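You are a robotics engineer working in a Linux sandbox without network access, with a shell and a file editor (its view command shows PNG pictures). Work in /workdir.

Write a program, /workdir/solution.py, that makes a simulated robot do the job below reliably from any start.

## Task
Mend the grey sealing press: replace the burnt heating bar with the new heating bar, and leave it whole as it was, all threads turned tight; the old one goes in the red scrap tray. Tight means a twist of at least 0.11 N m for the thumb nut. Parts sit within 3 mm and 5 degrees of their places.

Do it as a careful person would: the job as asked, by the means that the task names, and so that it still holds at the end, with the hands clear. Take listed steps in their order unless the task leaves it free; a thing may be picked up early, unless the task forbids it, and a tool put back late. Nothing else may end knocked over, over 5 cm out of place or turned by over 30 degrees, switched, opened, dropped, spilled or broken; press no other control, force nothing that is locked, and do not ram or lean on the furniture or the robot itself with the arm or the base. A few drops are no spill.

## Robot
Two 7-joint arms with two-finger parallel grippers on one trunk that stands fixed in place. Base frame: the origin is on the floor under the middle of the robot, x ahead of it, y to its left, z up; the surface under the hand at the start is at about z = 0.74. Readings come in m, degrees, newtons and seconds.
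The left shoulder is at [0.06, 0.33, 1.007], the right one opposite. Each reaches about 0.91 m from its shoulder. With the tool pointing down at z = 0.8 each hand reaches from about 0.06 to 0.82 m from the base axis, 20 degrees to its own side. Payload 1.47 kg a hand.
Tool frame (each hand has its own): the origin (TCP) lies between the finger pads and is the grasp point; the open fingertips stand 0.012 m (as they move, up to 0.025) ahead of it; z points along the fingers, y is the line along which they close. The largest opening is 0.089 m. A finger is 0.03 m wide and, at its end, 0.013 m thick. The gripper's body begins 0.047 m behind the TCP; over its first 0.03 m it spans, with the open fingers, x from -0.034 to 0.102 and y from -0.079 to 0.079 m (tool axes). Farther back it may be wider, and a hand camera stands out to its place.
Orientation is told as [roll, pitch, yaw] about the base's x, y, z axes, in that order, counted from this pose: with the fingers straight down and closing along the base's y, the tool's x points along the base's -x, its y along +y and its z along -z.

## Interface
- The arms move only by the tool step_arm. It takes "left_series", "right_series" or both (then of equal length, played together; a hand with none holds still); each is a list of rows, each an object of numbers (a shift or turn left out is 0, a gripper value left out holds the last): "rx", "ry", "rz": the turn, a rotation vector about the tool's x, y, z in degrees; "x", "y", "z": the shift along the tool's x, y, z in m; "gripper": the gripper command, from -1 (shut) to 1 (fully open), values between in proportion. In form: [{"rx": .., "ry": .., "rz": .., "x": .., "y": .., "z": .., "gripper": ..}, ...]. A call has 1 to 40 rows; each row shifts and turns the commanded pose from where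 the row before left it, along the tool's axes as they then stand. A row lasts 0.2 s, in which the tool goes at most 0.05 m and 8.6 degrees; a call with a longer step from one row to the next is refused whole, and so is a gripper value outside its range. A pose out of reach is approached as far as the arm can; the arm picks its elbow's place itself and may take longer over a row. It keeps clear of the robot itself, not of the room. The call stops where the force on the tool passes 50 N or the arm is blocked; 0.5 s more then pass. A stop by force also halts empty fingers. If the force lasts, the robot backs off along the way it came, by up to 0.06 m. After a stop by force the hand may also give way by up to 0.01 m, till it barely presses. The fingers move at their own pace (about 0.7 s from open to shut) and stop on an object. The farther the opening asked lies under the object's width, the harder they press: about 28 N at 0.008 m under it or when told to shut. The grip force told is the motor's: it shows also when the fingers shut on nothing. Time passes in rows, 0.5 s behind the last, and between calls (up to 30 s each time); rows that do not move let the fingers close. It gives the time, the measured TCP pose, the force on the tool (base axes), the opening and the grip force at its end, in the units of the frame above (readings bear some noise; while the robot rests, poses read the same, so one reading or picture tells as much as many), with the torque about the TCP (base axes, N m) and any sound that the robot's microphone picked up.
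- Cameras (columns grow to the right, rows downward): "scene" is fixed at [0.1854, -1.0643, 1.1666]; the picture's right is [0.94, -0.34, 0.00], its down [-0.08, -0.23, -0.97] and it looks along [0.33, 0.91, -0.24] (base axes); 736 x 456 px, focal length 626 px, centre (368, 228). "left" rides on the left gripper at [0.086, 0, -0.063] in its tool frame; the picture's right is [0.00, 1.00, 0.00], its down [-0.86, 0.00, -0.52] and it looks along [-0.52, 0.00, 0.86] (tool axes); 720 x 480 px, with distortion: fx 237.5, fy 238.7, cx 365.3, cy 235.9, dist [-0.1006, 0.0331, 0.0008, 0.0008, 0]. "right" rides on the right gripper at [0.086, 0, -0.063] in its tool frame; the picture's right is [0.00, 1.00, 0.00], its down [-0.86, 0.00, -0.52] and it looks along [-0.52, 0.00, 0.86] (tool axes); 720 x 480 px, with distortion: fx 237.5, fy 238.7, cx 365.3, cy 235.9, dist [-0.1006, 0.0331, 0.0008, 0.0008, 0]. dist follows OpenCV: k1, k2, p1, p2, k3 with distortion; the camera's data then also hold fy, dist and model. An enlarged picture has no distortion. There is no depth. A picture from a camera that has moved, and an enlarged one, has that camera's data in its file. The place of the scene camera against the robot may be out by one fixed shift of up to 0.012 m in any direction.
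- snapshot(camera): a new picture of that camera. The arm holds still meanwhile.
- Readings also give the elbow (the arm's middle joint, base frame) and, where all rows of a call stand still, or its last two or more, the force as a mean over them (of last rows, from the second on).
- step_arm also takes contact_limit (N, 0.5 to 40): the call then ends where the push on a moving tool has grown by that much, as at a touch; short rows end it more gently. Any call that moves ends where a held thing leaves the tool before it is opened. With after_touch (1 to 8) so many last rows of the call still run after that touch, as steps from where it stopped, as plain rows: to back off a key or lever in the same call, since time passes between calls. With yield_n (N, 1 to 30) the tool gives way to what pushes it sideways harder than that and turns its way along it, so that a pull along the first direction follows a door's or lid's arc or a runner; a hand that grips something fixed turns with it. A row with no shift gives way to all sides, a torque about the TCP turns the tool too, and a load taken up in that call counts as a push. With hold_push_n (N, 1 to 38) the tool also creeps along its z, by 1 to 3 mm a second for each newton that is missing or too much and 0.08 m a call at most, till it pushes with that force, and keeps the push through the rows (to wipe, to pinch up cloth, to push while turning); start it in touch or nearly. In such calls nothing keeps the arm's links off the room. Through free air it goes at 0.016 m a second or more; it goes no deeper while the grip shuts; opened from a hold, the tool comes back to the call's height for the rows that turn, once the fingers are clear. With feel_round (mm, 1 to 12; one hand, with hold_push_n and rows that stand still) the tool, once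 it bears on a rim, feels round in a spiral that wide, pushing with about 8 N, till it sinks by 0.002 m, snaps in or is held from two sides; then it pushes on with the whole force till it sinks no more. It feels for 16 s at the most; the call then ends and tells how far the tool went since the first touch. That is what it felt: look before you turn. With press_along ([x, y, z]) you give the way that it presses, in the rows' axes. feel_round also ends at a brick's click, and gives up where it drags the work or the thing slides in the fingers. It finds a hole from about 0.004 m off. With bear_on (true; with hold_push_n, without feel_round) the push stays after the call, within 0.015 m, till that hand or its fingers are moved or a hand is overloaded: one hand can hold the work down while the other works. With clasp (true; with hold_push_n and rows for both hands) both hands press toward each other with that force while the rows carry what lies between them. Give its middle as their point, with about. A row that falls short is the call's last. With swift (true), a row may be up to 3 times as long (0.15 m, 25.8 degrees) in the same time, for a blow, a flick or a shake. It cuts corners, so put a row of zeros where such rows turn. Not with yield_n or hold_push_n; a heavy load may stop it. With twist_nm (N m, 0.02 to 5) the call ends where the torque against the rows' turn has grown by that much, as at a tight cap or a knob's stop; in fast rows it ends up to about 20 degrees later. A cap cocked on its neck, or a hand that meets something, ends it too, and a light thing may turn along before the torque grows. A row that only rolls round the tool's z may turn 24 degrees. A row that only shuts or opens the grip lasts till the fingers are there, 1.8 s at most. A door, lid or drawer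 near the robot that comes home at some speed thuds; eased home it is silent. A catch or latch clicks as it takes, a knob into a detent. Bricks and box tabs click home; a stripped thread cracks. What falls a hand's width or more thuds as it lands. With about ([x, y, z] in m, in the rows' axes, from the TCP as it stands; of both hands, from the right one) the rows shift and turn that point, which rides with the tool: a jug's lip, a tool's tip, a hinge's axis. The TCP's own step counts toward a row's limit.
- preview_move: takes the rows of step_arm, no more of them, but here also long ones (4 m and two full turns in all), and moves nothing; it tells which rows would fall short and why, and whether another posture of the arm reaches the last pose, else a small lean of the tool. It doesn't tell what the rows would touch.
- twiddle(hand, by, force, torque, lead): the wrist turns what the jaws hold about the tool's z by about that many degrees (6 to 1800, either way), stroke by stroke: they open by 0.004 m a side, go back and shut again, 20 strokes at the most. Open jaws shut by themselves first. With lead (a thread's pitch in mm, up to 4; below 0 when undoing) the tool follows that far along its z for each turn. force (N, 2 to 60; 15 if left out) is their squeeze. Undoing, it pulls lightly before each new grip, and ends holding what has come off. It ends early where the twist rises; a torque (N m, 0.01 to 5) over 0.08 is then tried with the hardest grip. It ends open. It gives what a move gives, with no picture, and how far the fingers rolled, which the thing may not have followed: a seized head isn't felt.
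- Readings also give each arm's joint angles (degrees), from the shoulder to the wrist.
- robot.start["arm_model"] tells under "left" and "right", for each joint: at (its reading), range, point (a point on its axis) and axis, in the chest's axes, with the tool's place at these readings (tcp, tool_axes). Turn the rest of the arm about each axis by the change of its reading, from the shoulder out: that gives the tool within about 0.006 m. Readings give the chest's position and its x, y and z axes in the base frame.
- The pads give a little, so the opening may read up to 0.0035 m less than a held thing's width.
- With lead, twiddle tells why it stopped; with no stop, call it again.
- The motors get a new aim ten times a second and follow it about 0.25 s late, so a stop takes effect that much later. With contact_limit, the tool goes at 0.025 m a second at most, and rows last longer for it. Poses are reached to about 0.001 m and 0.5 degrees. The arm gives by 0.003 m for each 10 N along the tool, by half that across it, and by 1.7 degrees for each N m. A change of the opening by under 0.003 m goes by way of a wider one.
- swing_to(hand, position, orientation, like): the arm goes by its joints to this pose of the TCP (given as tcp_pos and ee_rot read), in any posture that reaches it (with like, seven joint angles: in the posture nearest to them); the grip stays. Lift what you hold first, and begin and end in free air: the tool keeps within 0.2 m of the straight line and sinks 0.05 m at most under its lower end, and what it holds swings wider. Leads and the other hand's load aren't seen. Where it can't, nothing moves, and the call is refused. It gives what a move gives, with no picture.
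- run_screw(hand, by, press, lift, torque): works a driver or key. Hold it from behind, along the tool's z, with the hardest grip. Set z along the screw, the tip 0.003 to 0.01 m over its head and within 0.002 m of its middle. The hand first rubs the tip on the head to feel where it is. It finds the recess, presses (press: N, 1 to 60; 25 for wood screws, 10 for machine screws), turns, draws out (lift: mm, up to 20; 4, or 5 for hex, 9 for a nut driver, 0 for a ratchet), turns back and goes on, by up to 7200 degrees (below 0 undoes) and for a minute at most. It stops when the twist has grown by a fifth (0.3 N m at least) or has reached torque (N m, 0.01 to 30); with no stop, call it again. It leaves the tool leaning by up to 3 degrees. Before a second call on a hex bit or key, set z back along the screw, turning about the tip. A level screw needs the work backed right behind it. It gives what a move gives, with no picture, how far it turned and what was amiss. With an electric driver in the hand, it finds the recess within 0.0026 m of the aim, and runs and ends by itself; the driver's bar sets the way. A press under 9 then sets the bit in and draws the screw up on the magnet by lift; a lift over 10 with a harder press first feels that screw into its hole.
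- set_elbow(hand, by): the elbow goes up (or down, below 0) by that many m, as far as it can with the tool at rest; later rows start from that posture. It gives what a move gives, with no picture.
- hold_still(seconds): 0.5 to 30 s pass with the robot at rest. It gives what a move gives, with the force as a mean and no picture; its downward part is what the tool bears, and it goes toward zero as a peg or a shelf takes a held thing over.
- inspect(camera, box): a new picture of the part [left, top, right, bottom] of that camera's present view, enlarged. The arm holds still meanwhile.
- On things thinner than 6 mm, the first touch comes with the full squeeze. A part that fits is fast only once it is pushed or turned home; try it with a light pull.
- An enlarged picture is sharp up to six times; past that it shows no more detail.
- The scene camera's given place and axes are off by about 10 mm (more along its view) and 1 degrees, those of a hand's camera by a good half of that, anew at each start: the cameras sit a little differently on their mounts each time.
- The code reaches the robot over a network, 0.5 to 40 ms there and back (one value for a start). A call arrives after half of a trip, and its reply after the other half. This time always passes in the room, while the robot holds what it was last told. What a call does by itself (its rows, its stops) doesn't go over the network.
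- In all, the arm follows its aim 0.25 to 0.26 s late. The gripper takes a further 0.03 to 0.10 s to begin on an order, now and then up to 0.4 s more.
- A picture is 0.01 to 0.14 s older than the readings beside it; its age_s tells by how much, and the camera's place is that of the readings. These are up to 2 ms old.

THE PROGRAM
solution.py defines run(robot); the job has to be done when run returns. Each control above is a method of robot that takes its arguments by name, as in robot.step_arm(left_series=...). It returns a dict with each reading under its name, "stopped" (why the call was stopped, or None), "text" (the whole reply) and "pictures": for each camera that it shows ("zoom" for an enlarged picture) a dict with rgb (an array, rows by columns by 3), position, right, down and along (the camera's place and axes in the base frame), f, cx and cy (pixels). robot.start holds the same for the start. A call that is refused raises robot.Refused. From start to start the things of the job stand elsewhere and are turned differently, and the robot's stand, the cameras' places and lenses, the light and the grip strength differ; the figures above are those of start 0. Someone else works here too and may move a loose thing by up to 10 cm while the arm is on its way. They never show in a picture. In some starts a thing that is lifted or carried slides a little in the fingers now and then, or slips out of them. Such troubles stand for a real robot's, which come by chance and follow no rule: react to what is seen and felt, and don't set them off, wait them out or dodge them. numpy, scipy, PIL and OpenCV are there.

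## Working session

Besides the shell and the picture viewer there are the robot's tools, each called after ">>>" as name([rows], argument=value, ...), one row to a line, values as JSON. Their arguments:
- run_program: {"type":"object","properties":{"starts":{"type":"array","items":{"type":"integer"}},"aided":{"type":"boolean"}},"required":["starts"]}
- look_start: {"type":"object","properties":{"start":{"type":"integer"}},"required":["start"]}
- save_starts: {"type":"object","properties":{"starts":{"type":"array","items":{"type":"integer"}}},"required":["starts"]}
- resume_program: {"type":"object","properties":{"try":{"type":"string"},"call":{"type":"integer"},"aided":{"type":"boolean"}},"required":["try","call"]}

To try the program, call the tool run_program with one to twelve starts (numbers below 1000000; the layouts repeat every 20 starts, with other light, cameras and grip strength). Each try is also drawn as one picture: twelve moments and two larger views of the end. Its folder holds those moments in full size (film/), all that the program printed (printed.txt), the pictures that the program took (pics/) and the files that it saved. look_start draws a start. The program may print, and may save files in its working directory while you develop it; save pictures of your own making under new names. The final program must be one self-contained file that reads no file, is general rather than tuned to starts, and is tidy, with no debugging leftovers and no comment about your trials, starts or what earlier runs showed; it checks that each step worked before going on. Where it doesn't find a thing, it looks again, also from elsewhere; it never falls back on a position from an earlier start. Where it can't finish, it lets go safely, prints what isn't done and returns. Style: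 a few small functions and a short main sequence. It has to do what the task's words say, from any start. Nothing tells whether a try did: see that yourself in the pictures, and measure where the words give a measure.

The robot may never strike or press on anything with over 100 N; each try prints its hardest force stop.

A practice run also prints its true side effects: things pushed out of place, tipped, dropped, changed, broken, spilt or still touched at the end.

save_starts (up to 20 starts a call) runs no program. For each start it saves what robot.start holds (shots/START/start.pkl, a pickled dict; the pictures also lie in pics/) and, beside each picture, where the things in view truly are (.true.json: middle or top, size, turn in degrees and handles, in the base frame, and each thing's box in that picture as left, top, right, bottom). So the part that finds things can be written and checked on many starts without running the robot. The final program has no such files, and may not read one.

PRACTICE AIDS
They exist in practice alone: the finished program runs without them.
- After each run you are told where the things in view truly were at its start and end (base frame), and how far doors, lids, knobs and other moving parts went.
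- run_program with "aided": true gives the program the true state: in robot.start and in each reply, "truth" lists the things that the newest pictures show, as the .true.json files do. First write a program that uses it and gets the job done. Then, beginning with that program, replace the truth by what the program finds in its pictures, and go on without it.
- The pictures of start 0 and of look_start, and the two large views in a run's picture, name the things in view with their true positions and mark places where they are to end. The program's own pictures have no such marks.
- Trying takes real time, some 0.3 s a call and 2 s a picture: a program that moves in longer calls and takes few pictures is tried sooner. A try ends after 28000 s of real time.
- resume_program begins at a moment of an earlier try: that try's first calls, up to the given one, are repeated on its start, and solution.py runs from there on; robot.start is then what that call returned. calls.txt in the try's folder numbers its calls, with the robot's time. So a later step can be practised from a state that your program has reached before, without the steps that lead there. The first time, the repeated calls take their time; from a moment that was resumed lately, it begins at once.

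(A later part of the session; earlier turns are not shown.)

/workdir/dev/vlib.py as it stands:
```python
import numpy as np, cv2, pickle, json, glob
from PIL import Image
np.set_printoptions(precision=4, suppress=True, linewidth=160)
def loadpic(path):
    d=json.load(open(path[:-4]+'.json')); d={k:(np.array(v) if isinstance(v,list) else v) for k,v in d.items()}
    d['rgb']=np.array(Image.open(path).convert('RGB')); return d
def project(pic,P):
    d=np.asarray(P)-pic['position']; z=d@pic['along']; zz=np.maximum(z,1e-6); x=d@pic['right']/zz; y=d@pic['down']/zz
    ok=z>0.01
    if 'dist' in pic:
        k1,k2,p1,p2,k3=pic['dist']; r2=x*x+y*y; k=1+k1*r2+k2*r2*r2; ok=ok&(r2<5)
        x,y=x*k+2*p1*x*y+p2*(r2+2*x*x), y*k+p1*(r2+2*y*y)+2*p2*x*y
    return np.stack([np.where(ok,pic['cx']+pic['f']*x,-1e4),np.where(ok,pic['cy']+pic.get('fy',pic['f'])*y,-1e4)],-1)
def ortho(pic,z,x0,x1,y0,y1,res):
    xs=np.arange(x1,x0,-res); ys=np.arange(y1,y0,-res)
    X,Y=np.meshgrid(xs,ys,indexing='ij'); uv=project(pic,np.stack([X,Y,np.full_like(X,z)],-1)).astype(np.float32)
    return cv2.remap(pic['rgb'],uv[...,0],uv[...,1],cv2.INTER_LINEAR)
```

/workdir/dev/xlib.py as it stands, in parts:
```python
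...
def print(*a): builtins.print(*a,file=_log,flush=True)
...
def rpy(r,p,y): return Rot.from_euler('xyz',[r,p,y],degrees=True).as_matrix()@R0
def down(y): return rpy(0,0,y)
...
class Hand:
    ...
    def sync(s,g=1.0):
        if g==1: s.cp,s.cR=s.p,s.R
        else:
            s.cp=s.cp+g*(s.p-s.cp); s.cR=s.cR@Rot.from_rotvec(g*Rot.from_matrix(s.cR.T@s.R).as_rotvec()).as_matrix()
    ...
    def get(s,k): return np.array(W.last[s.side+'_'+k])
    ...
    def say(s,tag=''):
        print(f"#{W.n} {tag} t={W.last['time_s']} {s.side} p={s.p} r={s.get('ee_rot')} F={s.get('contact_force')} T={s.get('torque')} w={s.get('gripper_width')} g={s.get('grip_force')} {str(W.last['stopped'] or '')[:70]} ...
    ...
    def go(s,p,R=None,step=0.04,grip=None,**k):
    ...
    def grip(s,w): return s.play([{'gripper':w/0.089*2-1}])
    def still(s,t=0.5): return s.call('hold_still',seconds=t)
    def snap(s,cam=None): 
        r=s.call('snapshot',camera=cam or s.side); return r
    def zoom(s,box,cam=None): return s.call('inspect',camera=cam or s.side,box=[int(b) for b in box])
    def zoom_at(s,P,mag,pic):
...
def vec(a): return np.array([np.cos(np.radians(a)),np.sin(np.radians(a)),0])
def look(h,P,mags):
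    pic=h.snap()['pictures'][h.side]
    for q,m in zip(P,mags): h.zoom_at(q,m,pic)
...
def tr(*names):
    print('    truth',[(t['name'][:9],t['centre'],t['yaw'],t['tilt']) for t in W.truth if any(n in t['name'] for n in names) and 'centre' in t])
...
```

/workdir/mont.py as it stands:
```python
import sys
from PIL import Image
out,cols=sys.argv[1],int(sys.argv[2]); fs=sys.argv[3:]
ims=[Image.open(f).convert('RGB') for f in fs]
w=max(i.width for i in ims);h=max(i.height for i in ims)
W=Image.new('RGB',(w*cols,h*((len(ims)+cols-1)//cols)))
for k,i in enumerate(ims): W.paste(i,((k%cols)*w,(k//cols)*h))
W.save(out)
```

```bash
cd /workdir; ls runs/009_start3; cut -c1-160 runs/009_start3/log.txt | sed 's/  */ /g' | grep -v regrip; echo; tail -22 runs/009_start23/log.txt | cut -c1-160| sed 's/  */ /g'
```

```text
calls.txt
film
film.png
log.txt
pics
printed.txt
solution.py
#4 grip t=9.2 right p=[ 0.6185 -0.0602 0.8374] r=[ 0. 0. -88.3] F=[-0.8 0. -1. ] T=[ 0.01 0. -0.01] w=0.0306 g=27.7 
#9 put t=20.7 right p=[ 0.4996 -0.3856 0.7764] r=[-0.2 -0.1 -0.2] F=[ 0.7 -0.3 -2.1] T=[ 0. -0.02 0.01] w=0.0306 g=28.0 stopped in row 11 (right hand): the 
 29.1 [ 0.6246 -0.1752 0.8308] [ -0.1 -0.1 -179.9] [ 160. -39.3 -136.5 96.8 -31.2 56.9 34.5] 1.2083
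#15 turned t=33.3 right p=[ 0.622 -0.1762 0.8301] r=[ 0. 0. -29.8] F=[ 0.2 0.9 -2.4] T=[-0.02 -0.02 0.03] w=0.0228 g=27.6 
 33.3 [ 0.622 -0.1762 0.8301] [ 0. 0. -29.8] [ 145.7 -54.1 -113.1 95.6 -53.4 68.1 -103.8] 1.1615
#19 turned t=40.5 right p=[ 0.6228 -0.1765 0.8305] r=[ -0.1 -0.1 -29.8] F=[ 2. -0.3 0.6] T=[-0.04 -0.02 0.03] w=0.0232 g=27.9 
 40.5 [ 0.6228 -0.1765 0.8305] [ -0.1 -0.1 -29.8] [ 145.6 -54.5 -112.7 95.3 -54. 68.5 -103.7] 1.161
#23 turned t=46.9 right p=[ 0.6226 -0.1765 0.8317] r=[ 0.1 0. -29.8] F=[ 1.1 -0.9 1.6] T=[-0.06 0.02 0.01] w=0.0227 g=28.0 
 46.9 [ 0.6226 -0.1765 0.8317] [ 0.1 0. -29.8] [ 145.7 -54.1 -113. 95.4 -53.3 68.2 -104. ] 1.1609
#27 turned t=53.5 right p=[ 0.6227 -0.1765 0.8312] r=[ -0.1 -0.1 -29.7] F=[2.8 0.1 2.5] T=[-0.02 0.01 0.04] w=0.023 g=27.9 
 53.5 [ 0.6227 -0.1765 0.8312] [ -0.1 -0.1 -29.7] [ 145.6 -54.5 -112.6 95.4 -54. 68.6 -103.7] 1.1597
#31 turned t=60.1 right p=[ 0.6233 -0.177 0.8311] r=[ 0. 0.2 -29.6] F=[ 2.8 -1.3 0.9] T=[-0.02 0. -0.03] w=0.0228 g=28.0 
 60.1 [ 0.6233 -0.177 0.8311] [ 0. 0.2 -29.6] [ 145.3 -55.2 -112. 95. -54.4 69.2 -103.9] 1.1582
#35 turned t=66.6 right p=[ 0.623 -0.1771 0.8314] r=[ 0. 0. -29.9] F=[ 3.1 -0.6 0.1] T=[-0.02 0. 0.03] w=0.0226 g=27.8 
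 66.6 [ 0.623 -0.1771 0.8314] [ 0. 0. -29.9] [ 145.5 -54.7 -112.5 95.2 -54. 68.7 -103.7] 1.1604
#39 turned t=73.0 right p=[ 0.6232 -0.1768 0.8311] r=[ -0.1 0.2 -29.6] F=[ 0.1 -2.9 2. ] T=[-0.03 -0.06 -0.02] w=0.0225 g=28.2 
 73.0 [ 0.6232 -0.1768 0.8311] [ -0.1 0.2 -29.6] [ 145.3 -55.4 -111.8 94.9 -54.6 69.4 -103.8] 1.1574
#43 turned t=79.4 right p=[ 0.6234 -0.1771 0.8311] r=[ 0. 0. -29.6] F=[ 2.9 -0.6 -0.7] T=[-0.06 -0.03 -0.01] w=0.0227 g=27.7 
 79.4 [ 0.6234 -0.1771 0.8311] [ 0. 0. -29.6] [ 145.2 -55.4 -111.7 95.1 -54.9 69.3 -103.5] 1.1571
#47 turned t=85.9 right p=[ 0.6226 -0.1766 0.8317] r=[ -0.1 0.2 -29.8] F=[ 0.6 -0.1 2.3] T=[0.01 0. 0.01] w=0.0228 g=27.9 
 85.9 [ 0.6226 -0.1766 0.8317] [ -0.1 0.2 -29.8] [ 145.6 -54.7 -112.5 95.1 -53.8 68.9 -103.8] 1.1593
#48 pull t=87.0 right p=[ 0.6226 -0.1766 0.8317] r=[ 0. 0.1 -30. ] F=[ 3.5 0.4 -1.2] T=[-0.04 -0.04 0.02] w=0.0228 g=28.0 
#50 pull2 t=89.1 right p=[ 0.6212 -0.1768 0.8314] r=[ -0.1 0.2 -30. ] F=[ 3.6 0. -6.1] T=[ 0.03 -0.1 0.01] w=0.0228 g=27.9 
#55 turned t=96.7 right p=[ 0.6208 -0.1763 0.8333] r=[ -0.1 0.3 -29.5] F=[-5.7 -1. 2.3] T=[-0.1 0.16 -0.04] w=0.0229 g=28.2 
 96.7 [ 0.6208 -0.1763 0.8333] [ -0.1 0.3 -29.5] [ 145.1 -55. -111.7 95.2 -54.2 69.5 -103.9] 1.1584
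#56 pull t=97.8 right p=[ 0.6208 -0.1763 0.8333] r=[ -0.1 0.3 -29.5] F=[-4. -0.5 -2.2] T=[-0.11 0.16 0.03] w=0.0229 g=27.9 
#61 turned t=105.3 right p=[ 0.6211 -0.176 0.8334] r=[ -0.3 0.4 -29.7] F=[-5.2 -0.6 1. ] T=[-0.01 0.06 -0.05] w=0.0227 g=27.9 
 105.3 [ 0.6211 -0.176 0.8334] [ -0.3 0.4 -29.7] [ 145.2 -55.5 -111.3 94.9 -54.6 70.1 -103.5] 1.157
#62 pull t=106.4 right p=[ 0.6211 -0.176 0.8334] r=[ -0.2 0.4 -29.8] F=[-2.5 2.2 -3.5] T=[0.01 0.04 0.04] w=0.0227 g=27.8 
#67 turned t=114.2 right p=[ 0.6224 -0.1769 0.8349] r=[ 0. 0.4 -29.4] F=[-3.3 0.3 2.4] T=[-0.01 0.06 -0.01] w=0.0226 g=27.9 
 114.2 [ 0.6224 -0.1769 0.8349] [ 0. 0.4 -29.4] [ 144.9 -55.7 -110.9 94.7 -54.8 70.3 -103.9] 1.1568
#68 pull t=115.3 right p=[ 0.6224 -0.1769 0.8349] r=[ 0. 0.4 -29.6] F=[-2.1 1.7 -2.1] T=[-0.01 0.05 0.01] w=0.0226 g=27.5 
#73 turned t=122.6 right p=[ 0.6219 -0.1764 0.8342] r=[ -0.2 0.3 -29.4] F=[-2.7 1.5 -1. ] T=[ 0.06 0.09 -0.01] w=0.0229 g=27.8 
 122.6 [ 0.6219 -0.1764 0.8342] [ -0.2 0.3 -29.4] [ 144.6 -56.5 -110. 94.8 -55.9 71. -103.3] 1.1539
#74 pull t=123.8 right p=[ 0.6219 -0.1764 0.8342] r=[ -0.1 0.2 -29.4] F=[-0.7 2.7 -2.6] T=[ 0.06 0.04 -0.05] w=0.0229 g=28.2 
#79 turned t=131.3 right p=[ 0.6221 -0.1766 0.8356] r=[ 0. 0.5 -29.5] F=[-4.5 -0.2 2.6] T=[-0.13 0.11 -0.06] w=0.023 g=27.5 
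 131.3 [ 0.6221 -0.1766 0.8356] [ 0. 0.5 -29.5] [ 144.3 -57.1 -109.2 94.6 -56.3 71.5 -103.1] 1.1512
#80 pull t=132.4 right p=[ 0.622 -0.1766 0.8356] r=[ 0. 0.4 -29.8] F=[-1.3 0.4 -2.4] T=[-0.07 0.11 0.04] w=0.023 g=27.9 
#85 turned t=139.6 right p=[ 0.6229 -0.1767 0.8364] r=[ 0. 0.1 -29.8] F=[-1.1 -2.1 2.1] T=[-0.06 0.06 -0.03] w=0.0228 g=27.9 
 139.6 [ 0.6229 -0.1767 0.8364] [ 0. 0.1 -29.8] [ 144.2 -57.2 -109. 94.6 -56.8 71.6 -102.6] 1.1499
#86 pull t=140.7 right p=[ 0.6228 -0.1766 0.837 ] r=[ 0. 0.1 -30. ] F=[-0.7 0.9 -1.2] T=[0.01 0. 0. ] w=0.0228 g=27.6 
#88 pull2 t=142.8 right p=[ 0.6231 -0.1768 0.8397] r=[ 0.1 0.1 -30. ] F=[-0.7 -0.5 0.3] T=[ 0.01 -0.03 0.03] w=0.0228 g=27.6 
#89 up t=145.5 right p=[ 0.6225 -0.1766 0.8697] r=[ 0.1 0.1 -30. ] F=[-0.1 -0.6 -1. ] T=[-0.01 0.01 0.02] w=0.0228 g=27.9 
 truth [('thumb nut', [0.616, 0.055, 0.803], -88.0, 0), ('thumb nut', [0.624, -0.177, 0.841], -50.0, 0)]
#95 put t=153.6 right p=[ 0.6014 -0.2899 0.7765] r=[ 0.2 0. -0.2] F=[-0.1 -0.3 -0.3] T=[-0.04 0. 0. ] w=0.0228 g=27.6 stopped in row 8 (right hand): the
 truth [('thumb nut', [0.616, 0.055, 0.803], -88.0, 0), ('thumb nut', [0.601, -0.29, 0.748], 38.0, 0)]
#110 at nut t=165.9 left p=[0.6157 0.0541 0.833 ] r=[ 0. 0.2 91.8] F=[-0.8 0.4 -0.5] T=[0.01 0.03 0.01] w=0.0335 g=0.1 
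#112 tw t=231.4 left p=[0.6166 0.0559 0.8354] r=[ -0.6 -0.5 -18.4] F=[-0.2 -0.4 -0.4] T=[ 0. 0. -0.04] w=0.0346 g=0.0 
 ['fingers rolled: -970.0', 'strokes: 6']
 truth [('thumb nut', [0.616, 0.055, 0.805], 161.0, 0), ('thumb nut', [0.601, -0.29, 0.748], 38.0, 0)]
#114 tw t=302.0 left p=[0.6153 0.0551 0.8368] r=[ 0.5 -0.9 -26.9] F=[ 0. -0.4 0.4] T=[ 0. -0.02 0.03] w=0.0344 g=0.0 
 ['fingers rolled: -711.0', 'strokes: 6']
 truth [('thumb nut', [0.616, 0.055, 0.807], 139.0, 0), ('thumb nut', [0.601, -0.29, 0.748], 38.0, 0)]
#116 tw t=363.0 left p=[0.6143 0.0549 0.8426] r=[ 0.5 -0.8 -26.9] F=[ 0.3 -0.7 0.1] T=[-0.01 0. -0.02] w=0.0229 g=27.6 it has come off its thread and is s
 ['fingers rolled: -720.0', 'strokes: 5', 'stopped: it has come off its thread and is still held']
 truth [('thumb nut', [0.615, 0.055, 0.813], 150.0, 2), ('thumb nut', [0.601, -0.29, 0.748], 38.0, 0)]

#4 grip t=8.5 right p=[ 0.6189 -0.0622 0.8374] r=[ 0.1 -0.2 -88.2] F=[0.8 0.7 0.1] T=[ 0. 0. -0.02] w=0.0306 g=27.9 
#9 put t=19.5 right p=[ 0.4992 -0.3857 0.7731] r=[-0.1 0.1 -0.1] F=[ 0.6 -0.5 -2.4] T=[ 0. -0.03 0. ] w=0.0306 g=28.1 stopped in row 11 (right hand): the 
 28.0 [ 0.6225 -0.1772 0.8338] [ 0.1 0.2 -179.8] [ 157.8 -39.4 -134. 97.5 -33. 57.3 35.6] 1.211
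#15 turned t=30.0 right p=[ 0.6223 -0.1765 0.8352] r=[ 0.1 0.2 -168.6] F=[-0.6 -1.4 1.8] T=[-0.01 0.02 0.02] w=0.0001 g=21.3 stopped in row 3 (right ha
 30.0 [ 0.6223 -0.1765 0.8352] [ 0.1 0.2 -168.6] [ 156.2 -40.5 -131.6 97.3 -34.9 58.3 25.5] 1.2086
```

```bash
cd /workdir/dev; cat >> xlib.py <<'E'
def settle(h,p,R=None,tol=0.0007,n=4):
    p=np.array(p,float); R=h.cR if R is None else R
    h.go(p,R)
    for i in range(n):
        if np.abs(h.p-p).max()<tol: break
        h.sync(0.6); h.go(p,R)
E
cat > e8.py <<'E'
def run(robot):
    R=Hand(robot,'right'); L=Hand(robot,'left')
    th=-88.3; u=vec(th); c=np.array([0.6194,-0.061,0])
    L.go(L.p+Z*0.03,step=0.003); L.say('up')
    q=np.array([0.56,0.19,0])
    L.go(q+Z*0.87,down(30));  L.go(q+Z*0.80); L.go(q+Z*0.74,step=0.004,contact_limit=3); L.say('put')
    L.grip(0.035); L.go(q+Z*0.90); L.go([0.4,0.3,1.05],down(0))
    R.go(c+Z*0.90,down(th),grip=0.04); look(R,[c+Z*0.8-0.116*u,c+Z*0.8+0.116*u],[5,6])
    settle(R,c+Z*0.819); R.say('at cover'); R.grip(0); R.say('grip')
    look(R,[c+Z*0.8-0.116*u,c+Z*0.8+0.116*u,c+Z*0.8],[3,6,2])
    R.go(c+Z*0.84,step=0.003); R.say('lift'); R.go(c+Z*0.88); R.still(1); R.say()
    look(R,[R.p-0.02*Z-0.116*u,R.p-0.02*Z+0.116*u],[3,6]); tr('cover','bar')
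    R.zoom([360,170,570,340],'scene')
    q=np.array([0.48,-0.295,0])
    R.go(q+Z*0.88,down(0));  R.go(q+Z*0.79); R.go(q+Z*0.74,step=0.004,contact_limit=3); R.say('put')
    R.grip(0.04); R.go(q+Z*0.90); R.snap(); tr('cover','bar')
    R.go(c+Z*0.88,down(th),grip=0.03);  look(R,[c+Z*0.8-0.1*u,c+Z*0.8+0.1*u],[5,6]); tr('cover','bar')
    R.zoom([360,170,570,340],'scene')
    settle(R,c+Z*0.8185); R.say('at bar'); R.grip(0); R.say('grip')
    look(R,[c+Z*0.8-0.085*u,c+Z*0.8+0.085*u],[3,6])
    R.go(c+Z*0.84,step=0.003); R.say('lift'); R.go(c+Z*0.88); R.still(1); R.say(); R.snap(); tr('bar')
    q=np.array([0.442,-0.162,0])
    R.go(q+Z*0.88,down(-59));  R.go(q+Z*0.79); R.go(q+Z*0.74,step=0.004,contact_limit=3); R.say('put')
    R.grip(0.03); R.go(q+Z*0.90); R.snap(); tr('cover','bar')
    R.go(c+Z*0.88,down(th),grip=0.03);  look(R,[c+Z*0.8-0.1*u,c+Z*0.8+0.1*u],[5,6]); tr('cover','bar')
    R.go([0.4,-0.3,1.0],down(0))
    R.zoom([370,180,450,260],'scene');R.zoom([480,240,560,320],'scene')
E
cat xlib.py e8.py > ../solution.py; tail -2 ../runs/009_start3/calls.txt
```

```text
116 363.0 s twiddle
117 363.0 s snapshot
```

>>> resume_program(try="009_start3", call=116, aided=true)

```text
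start 3: the program ran to its end; ended at 393 s after 60 calls; force stops 0; side effects: none; picture: runs/010_start3/film.png
truly, at the start (base frame, m): grey press body middle [0.615, -0.041, 0.789], turned -88.0 degrees; new heating bar middle [0.474, 0.069, 0.756], turned -62.0 degrees; cloth cover middle [0.619, -0.061, 0.798], turned -88.0 degrees; press arm middle [0.619, -0.046, 0.827], turned -88.0 degrees; thumb nut middle [0.616, 0.055, 0.803], turned -88.0 degrees; thumb nut middle [0.623, -0.177, 0.803], turned -88.0 degrees; scrap tray top [0.442, -0.162, 0.744], turned -59.0 degrees; yellow sample cone middle [0.387, 0.315, 0.806], turned -90.0 degrees; blue sample cone middle [0.463, 0.315, 0.806], turned -90.0 degrees; card rest middle [0.474, 0.069, 0.746], turned -62.0 degrees; red scrap tray middle [0.442, -0.162, 0.751], turned -59.0 degrees; red sample cone middle [0.539, 0.315, 0.806], turned -90.0 degrees; cone carrier middle [0.501, 0.315, 0.782], turned -90.0 degrees; green sample cone middle [0.615, 0.315, 0.806], turned -90.0 degrees
truly, at the end (base frame, m): grey press body middle [0.614, -0.036, 0.789], turned -88.0 degrees; new heating bar middle [0.474, 0.069, 0.756], turned -62.0 degrees; cloth cover middle [0.475, -0.322, 0.746], turned -4.0 degrees; press arm middle [0.485, -0.385, 0.762], turned 0.0 degrees; thumb nut middle [0.886, 0.258, 0.752], turned 176.0 degrees; thumb nut middle [0.601, -0.289, 0.748], turned 41.0 degrees; burnt heating bar middle [0.439, -0.157, 0.748], turned -59.0 degrees; scrap tray top [0.442, -0.162, 0.744], turned -59.0 degrees; yellow sample cone middle [0.387, 0.315, 0.806], turned -90.0 degrees; blue sample cone middle [0.463, 0.315, 0.806], turned -90.0 degrees; red sample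 cone middle [0.539, 0.315, 0.806], turned -90.0 degrees; cone carrier middle [0.501, 0.315, 0.782], turned -90.0 degrees; red scrap tray middle [0.442, -0.162, 0.751], turned -59.0 degrees; green sample cone middle [0.615, 0.315, 0.806], turned -90.0 degrees; toothpick pot middle [0.376, 0.47, 0.769], turned -90.0 degrees; green t-shirt middle [0.356, -0.585, 0.762]
```

```bash
cd /workdir; cut -c1-250 runs/010_start3/log.txt | sed 's/  */ /g' | sed 's/stopped in.*/STOP/'; ls runs/010_start3/pics | grep png | tr '\n' ' '
```

```text
#1 up t=339.0 left p=[0.6152 0.0546 0.8722] r=[ 0.9 -0.1 -27.8] F=[-0.3 -0.5 0. ] T=[-0.02 -0.03 0. ] w=0.0228 g=27.2 
#4 put t=344.9 left p=[0.5607 0.191 0.7645] r=[ 0.2 -0.4 17.9] F=[-0.6 0.2 0.4] T=[ 0.03 0.03 -0.03] w=0.0002 g=23.5 STOP
#13 at cover t=354.9 right p=[ 0.6187 -0.0612 0.8185] r=[ -0.1 0.1 -88.1] F=[0.3 0. 0.1] T=[-0.01 0.02 -0.01] w=0.0397 g=0.1 
#14 grip t=355.8 right p=[ 0.6191 -0.0603 0.8187] r=[ -0.1 0.1 -88.5] F=[0.8 1.9 0.9] T=[-0.1 -0.01 0.06] w=0.0253 g=27.9 
#19 lift t=358.1 right p=[ 0.6181 -0.0603 0.8401] r=[ -0.1 0.1 -88.6] F=[-0.3 -0.3 -0.6] T=[-0.03 -0.01 0.02] w=0.0253 g=27.9 
#21 t=360.5 right p=[ 0.6192 -0.0607 0.8791] r=[ -0.1 0.1 -88.5] F=[ 0. -0.2 -0.7] T=[-0.02 0.02 0.02] w=0.0253 g=27.7 
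 truth [('new heati', [0.474, 0.069, 0.756], -62.0, 0), ('cloth cov', [0.619, -0.057, 0.859], -88.0, 0)]
#28 put t=365.5 right p=[ 0.481 -0.2942 0.7912] r=[-0.1 -0.2 -0.2] F=[-0.2 -0.5 1.2] T=[ 0. 0.04 -0.02] w=0.0249 g=28.1 STOP
 truth [('new heati', [0.474, 0.069, 0.756], -62.0, 0), ('cloth cov', [0.475, -0.322, 0.746], -4.0, 180), ('burnt hea', [0.619, -0.056, 0.796], -88.0, 0)]
 truth [('new heati', [0.474, 0.069, 0.756], -62.0, 0), ('cloth cov', [0.475, -0.322, 0.746], -4.0, 180), ('burnt hea', [0.619, -0.056, 0.796], -88.0, 0)]
#39 at bar t=375.1 right p=[ 0.6193 -0.0608 0.8185] r=[ -0.2 0. -88.1] F=[-0.1 -0.2 -0.5] T=[-0.02 -0.01 0.02] w=0.0305 g=0.1 
#40 grip t=376.2 right p=[ 0.6189 -0.0607 0.818 ] r=[ 0.1 -0.2 -88.1] F=[0.2 0.9 0.6] T=[-0.01 0.01 -0.02] w=0.0139 g=27.5 
#44 lift t=378.4 right p=[ 0.62 -0.0604 0.84 ] r=[ 0.2 -0.3 -88.1] F=[-0.2 -0.7 -1. ] T=[0.01 0.04 0.02] w=0.0139 g=27.8 
#46 t=380.9 right p=[ 0.6197 -0.061 0.8808] r=[ 0. 0. -88.1] F=[-1. -1. -0.2] T=[-0.01 0. 0. ] w=0.0139 g=27.8 
 truth [('new heati', [0.474, 0.069, 0.756], -62.0, 0), ('burnt hea', [0.62, -0.056, 0.859], -88.0, 0)]
#50 put t=385.7 right p=[ 0.442 -0.1615 0.7703] r=[ 0.1 0. -59.3] F=[-0.5 0.6 0.1] T=[ 0.02 0. -0.03] w=0.0139 g=28.2 STOP
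 truth [('new heati', [0.474, 0.069, 0.756], -62.0, 0), ('cloth cov', [0.475, -0.322, 0.746], -4.0, 180), ('burnt hea', [0.439, -0.157, 0.748], -59.0, 0)]
 truth [('new heati', [0.474, 0.069, 0.756], -62.0, 0), ('cloth cov', [0.475, -0.322, 0.746], -4.0, 180), ('burnt hea', [0.439, -0.157, 0.748], -59.0, 0)]
154_right.png 155_zoom.png 156_zoom.png 161_right.png 162_zoom.png 163_zoom.png 164_zoom.png 168_right.png 169_zoom.png 170_zoom.png 171_zoom.png 177_right.png 179_right.png 180_zoom.png 181_zoom.png 182_zoom.png 188_right.png 189_zoom.png 190_zoom.png 194_right.png 200_right.png 202_right.png 203_zoom.png 204_zoom.png 207_zoom.png 208_zoom.png 
```

```bash
cd /workdir; P=runs/010_start3/pics; python3 mont.py m.png 3 $P/{155_zoom,156_zoom,168_right,169_zoom,170_zoom,171_zoom,179_right,180_zoom,181_zoom,194_right,189_zoom,190_zoom,203_zoom,207_zoom,208_zoom}.png; python3 -c "
from PIL import Image
i=Image.open('m.png'); i.resize((i.width*3//4,i.height*3//4),Image.LANCZOS).save('m.png')"
```

```text
(no output)
```

View /workdir/m.png

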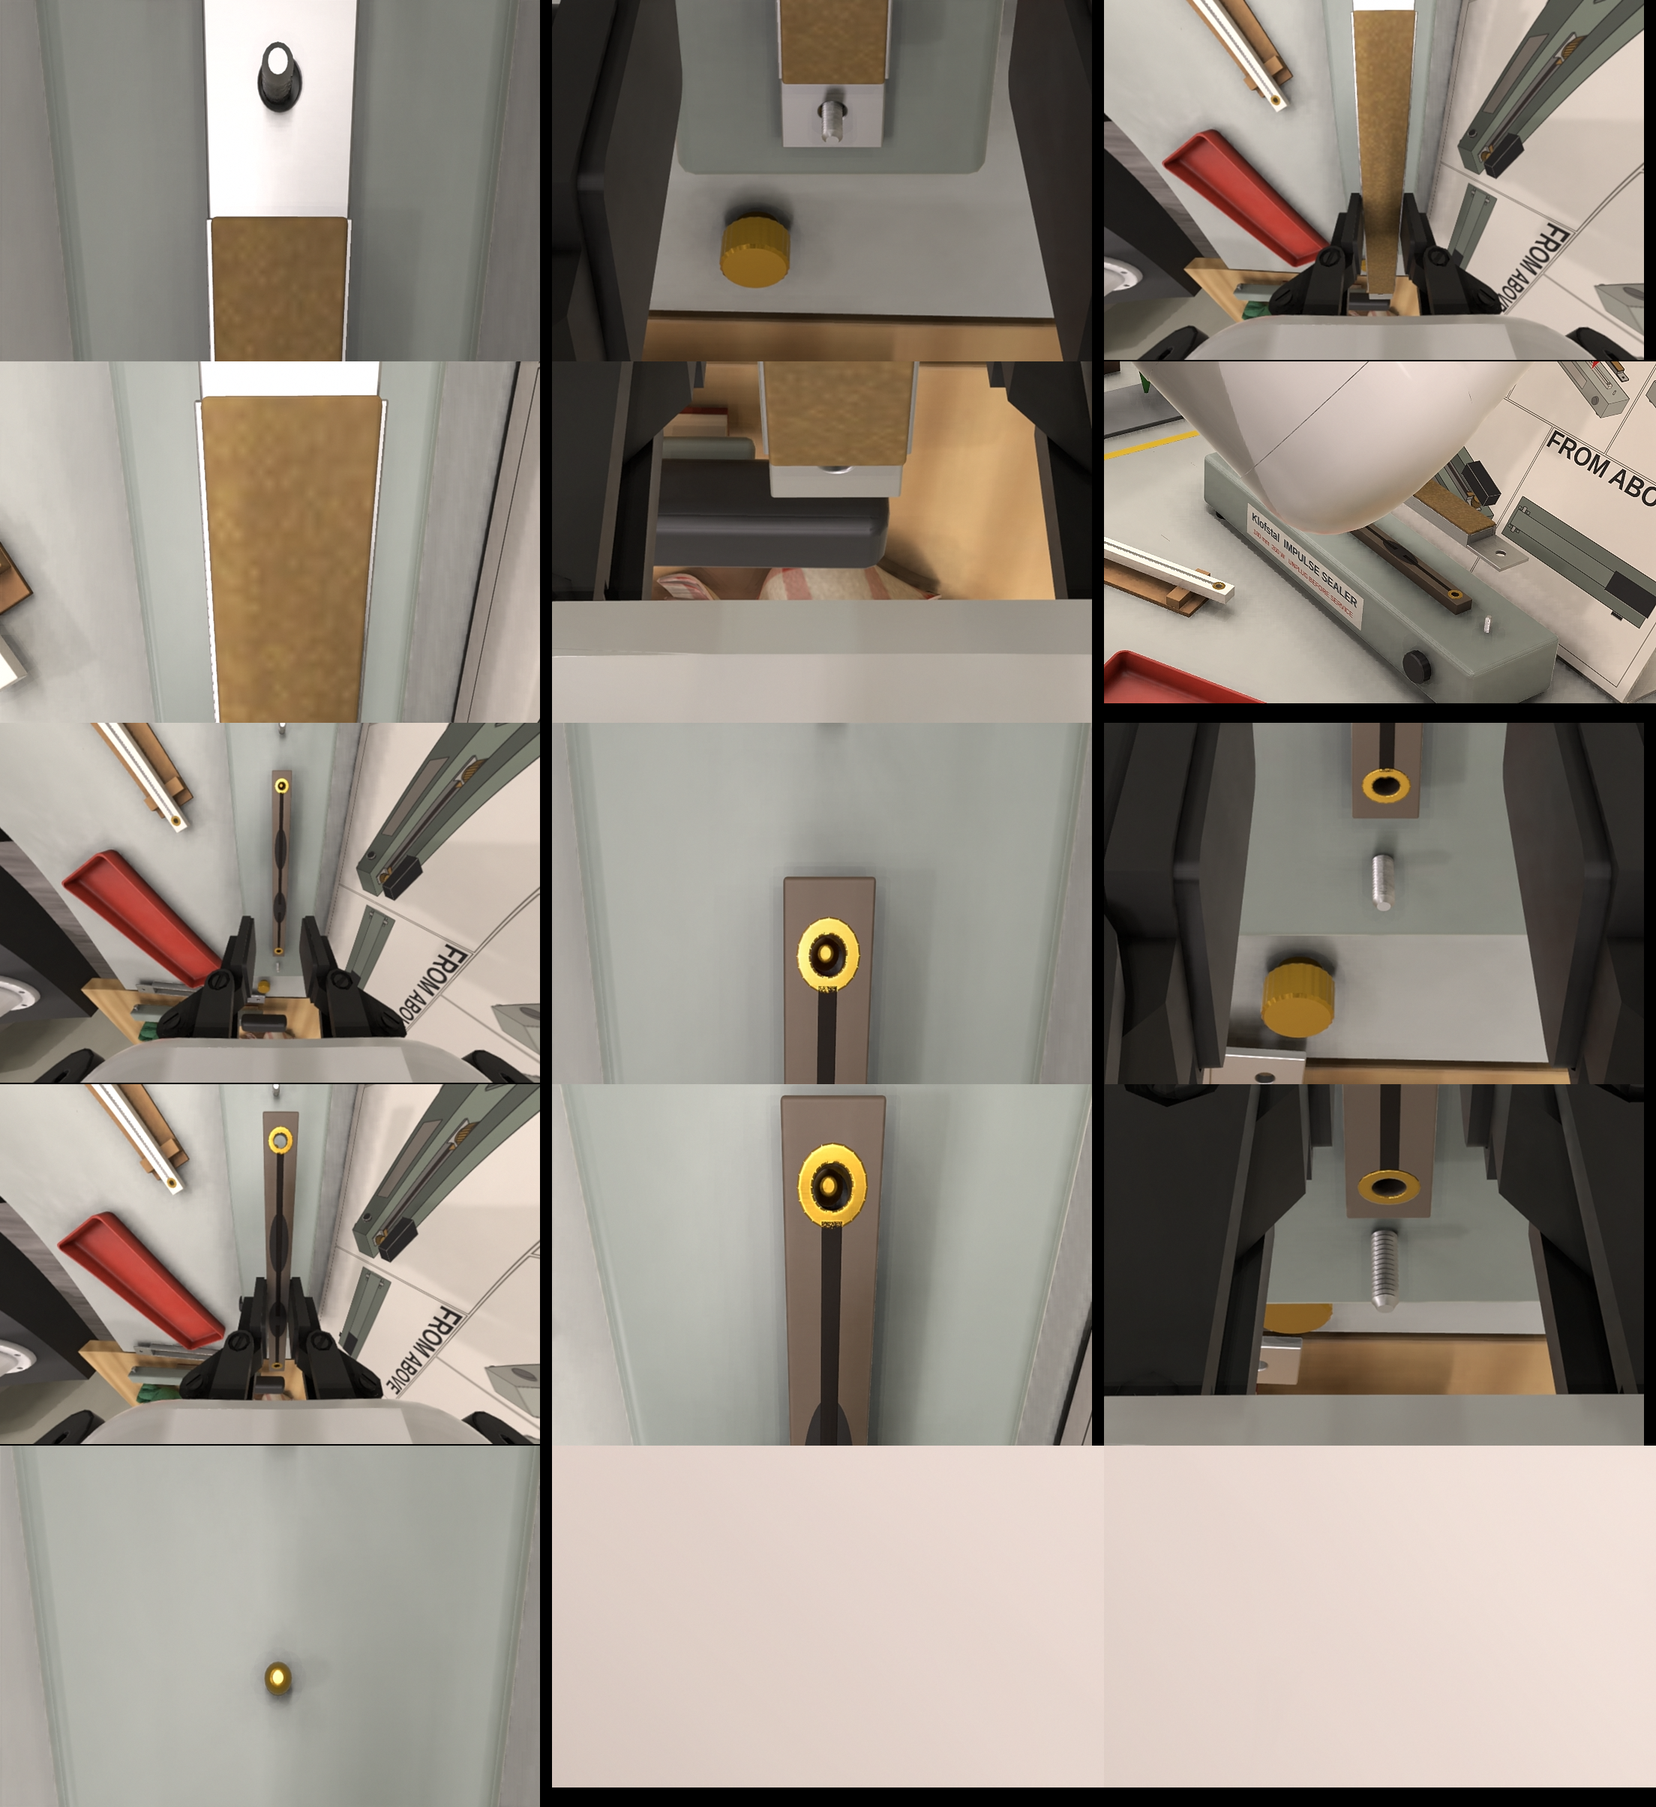

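```bash
cd /workdir/dev; cat >> xlib.py <<'E'
META=[]
def campic(h):
    p0=h.robot.start['pictures'][h.side]; R=h.R
    return dict(position=h.p+R@[0.086,0,-0.063],right=R@[0,1,0],down=R@[-0.856,0,-0.517],along=R@[-0.517,0,0.856],**{k:p0[k] for k in ('f','cx','cy','dist','rgb')})
def rec(h,tag,P=None,mag=None,box=None):
    if box is not None: r=h.zoom(box); pic=r['pictures']['zoom']
    elif P is None: r=h.snap(); pic=r['pictures'][h.side]
    else: r=h.zoom_at(P,mag,campic(h)); pic=r['pictures']['zoom']
    pic=dict(pic); pic['png']=cv2.imencode('.png',pic.pop('rgb'))[1].tobytes()
    META.append(dict(pic,tag=tag,side=h.side,p=h.p,R=h.R,w=float(h.get('gripper_width')),truth=r.get('truth')))
def save(): pickle.dump(META,open('meta.pkl','wb'))
def T(name,t): return [x for x in t if x['name']==name]
E
cat > e9.py <<'E'
def calib(h,bar,sg):
    c=np.array(bar['centre']); c[2]=0.761; u=vec(bar['yaw'])
    for k,(r,p,y,z) in enumerate([(0,0,0,0.93),(0,0,50,0.93),(0,0,100,0.95),(0,0,150,0.93),(22,0,90,0.94),(-22,0,90,0.94),(0,-22,20,0.96),(0,20,20,0.94),(0,0,60,1.05)]):
        Rm=rpy(0,0,sg*y)@Rot.from_euler('xy',[r,p],degrees=True).as_matrix()
        d=(z-0.761)
        h.go(c-Rm[:,2]*d-Rm[:,0]*0.04,Rm); h.still(0.5)
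        for e in (-1,1): rec(h,f'eye{e}',c+e*0.082*u,6)
        if k in (0,8):
            rec(h,'wide')
            rec(h,'fingL',box=[110,260,350,420]); rec(h,'fingR',box=[380,260,620,420])
def run(robot):
    R=Hand(robot,'right'); L=Hand(robot,'left'); t=robot.start['truth']
    bar=T('new heating bar',t)[0]; cov=T('cloth cover',t)[0]; c=np.array(cov['centre'])*[1,1,0]; th=cov['yaw']; u=vec(th); v=vec(th+90)
    R.go([0.5,-0.25,1.05]); L.go([0.5,0.2,1.05]); R.still(); rec(R,'survey'); rec(L,'survey')
    R.go([0.35,-0.4,1.05])
    calib(L,bar,1); L.go([0.35,0.42,1.05],down(0))
    calib(R,bar,-1)
    R.go(c+Z*0.95+0.08*u,down(th),grip=0.06); R.still(); rec(R,'armhover'); rec(R,'handle',c+0.11*u+Z*0.849,3)
    R.go(c+Z*0.95-0.11*u); R.still(); rec(R,'hinge'); rec(R,'hinge',c-0.17*u+Z*0.835,4)
    R.go(c+Z*0.93); settle(R,c+Z*0.838); R.grip(0); R.still(); rec(R,'armseat'); rec(R,'armseat',box=[245,0,485,160]); rec(R,'armseat',box=[305,350,425,430])
    R.go(c+Z*0.87,step=0.005); R.go(c+Z*0.92); R.still();  rec(R,'armheld'); rec(R,'armheld',box=[245,0,485,160]); rec(R,'armheld',box=[305,350,425,430])
    q=np.array([0.5,min(T('red scrap tray',t)[0]['centre'][1]-0.15,-0.385),0])
    R.go(q+Z*0.92,down(0)); R.go(q+Z*0.79)
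    R.go(q+Z*0.74,step=0.004,contact_limit=4); R.say('put')
    R.grip(0.05); R.go(q+Z*0.95); R.still(); rec(R,'parked'); 
    R.go(q+Z*0.87+[-0.1,0.12,0],down(90-180)); R.still(); rec(R,'parked'); rec(R,'parkside',q+[-0.15,0,0.765],3)
    R.go(q+Z*0.87+[0.06,0.12,0],down(90-180)); R.still(); rec(R,'parkside',q+[0.1,0,0.765],2.5)
    R.go(c+Z*0.92-0.11*u,down(th),grip=0.089); R.still(); rec(R,'fork'); rec(R,'fork',c-0.17*u+Z*0.835,4);rec(R,'nutL',c-0.116*u+Z*0.81,4)
    R.go(c+Z*0.90-0.17*u-0.03*v,down(th+90)); R.still(); rec(R,'fork',c-0.17*u+Z*0.825,3.5);rec(R,'nutL',c-0.116*u+Z*0.81,4)
    R.go(c+Z*0.90+0.12*u-0.0*v,down(th+90)); R.still(); rec(R,'nutR',c+0.116*u+Z*0.81,3)
    R.go(c+Z*0.90+0.17*u,down(th)); R.still(); rec(R,'nutR',c+0.116*u+Z*0.81,3)
    R.go(c+Z*0.95+0.02*u,down(th)); R.still(); rec(R,'press'); rec(R,'nutL',c-0.116*u+Z*0.81,4); rec(R,'nutR',c+0.116*u+Z*0.81,6)
    save()
E
cat xlib.py e9.py > ../solution.py
```

```text
(no output)
```

>>> run_program(starts=[1,3,12,20], aided=true)

```text
start 1: the program ran to its end; ended at 123 s after 147 calls; force stops 0; side effects: none; picture: runs/011_start1/film.png
truly, at the start (base frame, m): grey press body middle [0.537, 0.101, 0.789], turned -77.0 degrees; new heating bar middle [0.385, 0.078, 0.756], turned -96.0 degrees; cloth cover middle [0.546, 0.083, 0.798], turned -77.0 degrees; press arm middle [0.542, 0.097, 0.827], turned -77.0 degrees; thumb nut middle [0.52, 0.196, 0.803], turned -77.0 degrees; thumb nut middle [0.572, -0.03, 0.803], turned -77.0 degrees; scrap tray top [0.496, -0.171, 0.744], turned 162.0 degrees; yellow sample cone middle [0.387, 0.365, 0.806], turned -90.0 degrees; blue sample cone middle [0.463, 0.365, 0.806], turned -90.0 degrees; red scrap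 tray middle [0.496, -0.171, 0.751], turned 162.0 degrees; red sample cone middle [0.539, 0.365, 0.806], turned -90.0 degrees; cone carrier middle [0.501, 0.365, 0.782], turned -90.0 degrees; card rest middle [0.385, 0.078, 0.746], turned -96.0 degrees; green sample cone middle [0.615, 0.365, 0.806], turned -90.0 degrees; leaflet middle [0.789, -0.05, 0.873], turned -93.0 degrees; toothpick pot middle [0.376, 0.52, 0.769], turned -90.0 degrees
truly, at the end (base frame, m): grey press body middle [0.537, 0.101, 0.789], turned -77.0 degrees; new heating bar middle [0.385, 0.078, 0.756], turned -96.0 degrees; cloth cover middle [0.546, 0.083, 0.798], turned -77.0 degrees; press arm middle [0.483, -0.385, 0.762], turned 0.0 degrees; thumb nut middle [0.52, 0.196, 0.803], turned -77.0 degrees; thumb nut middle [0.572, -0.03, 0.803], turned -77.0 degrees; scrap tray top [0.496, -0.171, 0.744], turned 162.0 degrees; yellow sample cone middle [0.387, 0.365, 0.806], turned -90.0 degrees; blue sample cone middle [0.463, 0.365, 0.806], turned -90.0 degrees; card rest middle [0.385, 0.078, 0.746], turned -96.0 degrees; leaflet middle [0.789, -0.05, 0.873], turned -93.0 degrees; red sample cone middle [0.539, 0.365, 0.806], turned -90.0 degrees; toothpick pot middle [0.376, 0.52, 0.769], turned -90.0 degrees; cone carrier middle [0.501, 0.365, 0.782], turned -90.0 degrees; red scrap tray middle [0.496, -0.171, 0.751], turned 162.0 degrees; green sample cone middle [0.615, 0.365, 0.806], turned -90.0 degrees

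start 3: the program ran to its end; ended at 122 s after 146 calls; force stops 0; side effects: none; picture: runs/011_start3/film.png
truly, at the start (base frame, m): grey press body middle [0.615, -0.041, 0.789], turned -88.0 degrees; new heating bar middle [0.474, 0.069, 0.756], turned -62.0 degrees; cloth cover middle [0.619, -0.061, 0.798], turned -88.0 degrees; press arm middle [0.619, -0.046, 0.827], turned -88.0 degrees; thumb nut middle [0.616, 0.055, 0.803], turned -88.0 degrees; thumb nut middle [0.623, -0.177, 0.803], turned -88.0 degrees; scrap tray top [0.442, -0.162, 0.744], turned -59.0 degrees; yellow sample cone middle [0.387, 0.315, 0.806], turned -90.0 degrees; blue sample cone middle [0.463, 0.315, 0.806], turned -90.0 degrees; card rest middle [0.474, 0.069, 0.746], turned -62.0 degrees; red scrap tray middle [0.442, -0.162, 0.751], turned -59.0 degrees; red sample cone middle [0.539, 0.315, 0.806], turned -90.0 degrees; cone carrier middle [0.501, 0.315, 0.782], turned -90.0 degrees; green sample cone middle [0.615, 0.315, 0.806], turned -90.0 degrees
truly, at the end (base frame, m): grey press body middle [0.615, -0.041, 0.789], turned -88.0 degrees; new heating bar middle [0.474, 0.069, 0.756], turned -62.0 degrees; cloth cover middle [0.619, -0.061, 0.798], turned -88.0 degrees; press arm middle [0.484, -0.385, 0.762], turned 0.0 degrees; thumb nut middle [0.616, 0.055, 0.803], turned -88.0 degrees; thumb nut middle [0.623, -0.177, 0.803], turned -88.0 degrees; scrap tray top [0.442, -0.162, 0.744], turned -59.0 degrees; leaflet middle [0.785, -0.02, 0.873], turned -88.0 degrees; yellow sample cone middle [0.387, 0.315, 0.806], turned -90.0 degrees; blue sample cone middle [0.463, 0.315, 0.806], turned -90.0 degrees; red scrap tray middle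 [0.442, -0.162, 0.751], turned -59.0 degrees; toothpick pot middle [0.376, 0.47, 0.769], turned -90.0 degrees; card rest middle [0.474, 0.069, 0.746], turned -62.0 degrees; red sample cone middle [0.539, 0.315, 0.806], turned -90.0 degrees; cone carrier middle [0.501, 0.315, 0.782], turned -90.0 degrees; green sample cone middle [0.615, 0.315, 0.806], turned -90.0 degrees

start 12: the program ran to its end; ended at 117 s after 149 calls; force stops 0; side effects: none; picture: runs/011_start12/film.png
truly, at the start (base frame, m): grey press body middle [0.586, 0.071, 0.789], turned -107.0 degrees; new heating bar middle [0.399, -0.007, 0.756], turned -92.0 degrees; cloth cover middle [0.584, 0.051, 0.798], turned -107.0 degrees; press arm middle [0.588, 0.065, 0.827], turned -107.0 degrees; thumb nut middle [0.617, 0.162, 0.803], turned -107.0 degrees; thumb nut middle [0.551, -0.06, 0.803], turned -107.0 degrees; scrap tray top [0.58, -0.212, 0.744], turned 172.0 degrees; yellow sample cone middle [0.437, 0.315, 0.806], turned -90.0 degrees; blue sample cone middle [0.513, 0.315, 0.806], turned -90.0 degrees; red sample cone middle [0.589, 0.315, 0.806], turned -90.0 degrees; red scrap tray middle [0.58, -0.212, 0.751], turned 172.0 degrees; card rest middle [0.399, -0.007, 0.746], turned -92.0 degrees; cone carrier middle [0.551, 0.315, 0.782], turned -90.0 degrees; green sample cone middle [0.665, 0.315, 0.806], turned -90.0 degrees; toothpick pot middle [0.426, 0.47, 0.769], turned -90.0 degrees; leaflet middle [0.85, -0.051, 0.873], turned -89.0 degrees
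truly, at the end (base frame, m): grey press body middle [0.586, 0.071, 0.789], turned -107.0 degrees; new heating bar middle [0.399, -0.007, 0.756], turned -92.0 degrees; cloth cover middle [0.584, 0.051, 0.798], turned -107.0 degrees; press arm middle [0.484, -0.385, 0.762], turned 0.0 degrees; thumb nut middle [0.617, 0.162, 0.803], turned -107.0 degrees; thumb nut middle [0.551, -0.06, 0.803], turned -107.0 degrees; scrap tray top [0.58, -0.212, 0.744], turned 172.0 degrees; card rest middle [0.399, -0.007, 0.746], turned -92.0 degrees; yellow sample cone middle [0.437, 0.315, 0.806], turned -90.0 degrees; blue sample cone middle [0.513, 0.315, 0.806], turned -90.0 degrees; toothpick pot middle [0.426, 0.47, 0.769], turned -90.0 degrees; red scrap tray middle [0.58, -0.212, 0.751], turned 172.0 degrees; red sample cone middle [0.589, 0.315, 0.806], turned -90.0 degrees; cone carrier middle [0.551, 0.315, 0.782], turned -90.0 degrees; green sample cone middle [0.665, 0.315, 0.806], turned -90.0 degrees; stand plinth middle [0.587, 0.53, 0.752], turned -90.0 degrees

start 20: the program ran to its end; ended at 122 s after 150 calls; force stops 0; side effects: none; picture: runs/011_start20/film.png
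truly, at the start (base frame, m): grey press body middle [0.619, 0.068, 0.789], turned -82.0 degrees; new heating bar middle [0.484, 0.02, 0.756], turned -79.0 degrees; cloth cover middle [0.626, 0.049, 0.798], turned -82.0 degrees; press arm middle [0.624, 0.064, 0.827], turned -82.0 degrees; thumb nut middle [0.609, 0.164, 0.803], turned -82.0 degrees; thumb nut middle [0.643, -0.066, 0.803], turned -82.0 degrees; scrap tray top [0.567, -0.23, 0.744], turned 178.0 degrees; blue sample cone middle [0.513, 0.315, 0.806], turned -90.0 degrees; yellow sample cone middle [0.437, 0.315, 0.806], turned -90.0 degrees; red sample cone middle [0.589, 0.315, 0.806], turned -90.0 degrees; cone carrier middle [0.551, 0.315, 0.782], turned -90.0 degrees; green sample cone middle [0.665, 0.315, 0.806], turned -90.0 degrees; red scrap tray middle [0.567, -0.23, 0.751], turned 178.0 degrees; card rest middle [0.484, 0.02, 0.746], turned -79.0 degrees; toothpick pot middle [0.426, 0.47, 0.769], turned -90.0 degrees; stand plinth middle [0.587, 0.53, 0.752], turned -90.0 degrees
truly, at the end (base frame, m): grey press body middle [0.619, 0.068, 0.789], turned -82.0 degrees; new heating bar middle [0.484, 0.02, 0.756], turned -79.0 degrees; cloth cover middle [0.626, 0.049, 0.798], turned -82.0 degrees; press arm middle [0.485, -0.385, 0.762], turned 0.0 degrees; thumb nut middle [0.609, 0.164, 0.803], turned -82.0 degrees; thumb nut middle [0.643, -0.066, 0.803], turned -82.0 degrees; scrap tray top [0.567, -0.23, 0.744], turned 178.0 degrees; card rest middle [0.484, 0.02, 0.746], turned -79.0 degrees; yellow sample cone middle [0.437, 0.315, 0.806], turned -90.0 degrees; red scrap tray middle [0.567, -0.23, 0.751], turned 178.0 degrees; blue sample cone middle [0.513, 0.315, 0.806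], turned -90.0 degrees; toothpick pot middle [0.426, 0.47, 0.769], turned -90.0 degrees; leaflet middle [0.828, -0.058, 0.873], turned -93.0 degrees; red sample cone middle [0.589, 0.315, 0.806], turned -90.0 degrees; cone carrier middle [0.551, 0.315, 0.782], turned -90.0 degrees; green sample cone middle [0.665, 0.315, 0.806], turned -90.0 degrees
```

```bash
cd /workdir; ls -la runs/011_*/meta.pkl; cat runs/011_*/log.txt | cut -c1-120
```

```text
-rw-r--r-- 1 agent agent 28043964 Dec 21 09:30 runs/011_start1/meta.pkl
-rw-r--r-- 1 agent agent 28090413 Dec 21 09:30 runs/011_start12/meta.pkl
-rw-r--r-- 1 agent agent 28369049 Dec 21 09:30 runs/011_start20/meta.pkl
-rw-r--r-- 1 agent agent 28964923 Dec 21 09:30 runs/011_start3/meta.pkl
#116 put t=92.1 right p=[ 0.4982 -0.385   0.7759] r=[0.4 0.2 0.2] F=[-0.5  0.  -2.3] T=[ 0.02 -0.01  0.01] w=0.031 g=27.
#118 put t=89.9 right p=[ 0.499  -0.3844  0.7741] r=[0.  0.1 0. ] F=[ 0.5 -0.3 -2.8] T=[ 0.02  0.02 -0.02] w=0.031 g=26.
#119 put t=93.7 right p=[ 0.5    -0.3847  0.7738] r=[ 0.3  0.2 -0.1] F=[ 0.   1.1 -2.7] T=[0.   0.   0.02] w=0.0309 g=27
#115 put t=92.3 right p=[ 0.5003 -0.3846  0.7734] r=[-0.1  0.1  0.2] F=[-0.2  0.2 -2.6] T=[ 0.02  0.   -0.01] w=0.0307 g
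```

```bash
cd /workdir/dev; cat >> vlib.py <<'E'
def meta(run):
    M=pickle.load(open(f'/workdir/runs/{run}/meta.pkl','rb'))
    for m in M: m['rgb']=cv2.imdecode(np.frombuffer(m.pop('png'),np.uint8),1)
    return M
def sheet(ims,cols,scale=1.0,out='/workdir/m.png'):
    ims=[cv2.resize(np.ascontiguousarray(i),None,fx=scale,fy=scale,interpolation=cv2.INTER_AREA) if scale!=1 else i for i in ims]
    h=max(i.shape[0] for i in ims); w=max(i.shape[1] for i in ims)
    S=np.zeros((h*((len(ims)+cols-1)//cols),w*cols,3),np.uint8)
    for k,i in enumerate(ims): S[(k//cols)*h:(k//cols)*h+i.shape[0],(k%cols)*w:(k%cols)*w+i.shape[1]]=i if i.ndim==3 else i[...,None]
    Image.fromarray(S).save(out)
E
python3 - <<'E'
from vlib import *
M=meta('011_start12')
print([(i,m['tag']) for i,m in enumerate(M) if not m['tag'].startswith('eye')])
sel=[0,5,6,9,50,51,53,55,56,60,62,63,65,67,69,70,71,72]
sheet([M[i]['rgb'] for i in sel],4,0.62)
E
```

```text
[(0, 'survey'), (1, 'survey'), (4, 'wide'), (5, 'fingL'), (6, 'fingR'), (23, 'wide'), (24, 'fingL'), (25, 'fingR'), (28, 'wide'), (29, 'fingL'), (30, 'fingR'), (47, 'wide'), (48, 'fingL'), (49, 'fingR'), (50, 'armhover'), (51, 'handle'), (52, 'hinge'), (53, 'hinge'), (54, 'armseat'), (55, 'armseat'), (56, 'armseat'), (57, 'armheld'), (58, 'armheld'), (59, 'armheld'), (60, 'parked'), (61, 'parked'), (62, 'parkside'), (63, 'parkside'), (64, 'fork'), (65, 'fork'), (66, 'nutL'), (67, 'fork'), (68, 'nutL'), (69, 'nutR'), (70, 'nutR'), (71, 'press'), (72, 'nutL'), (73, 'nutR')]
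```

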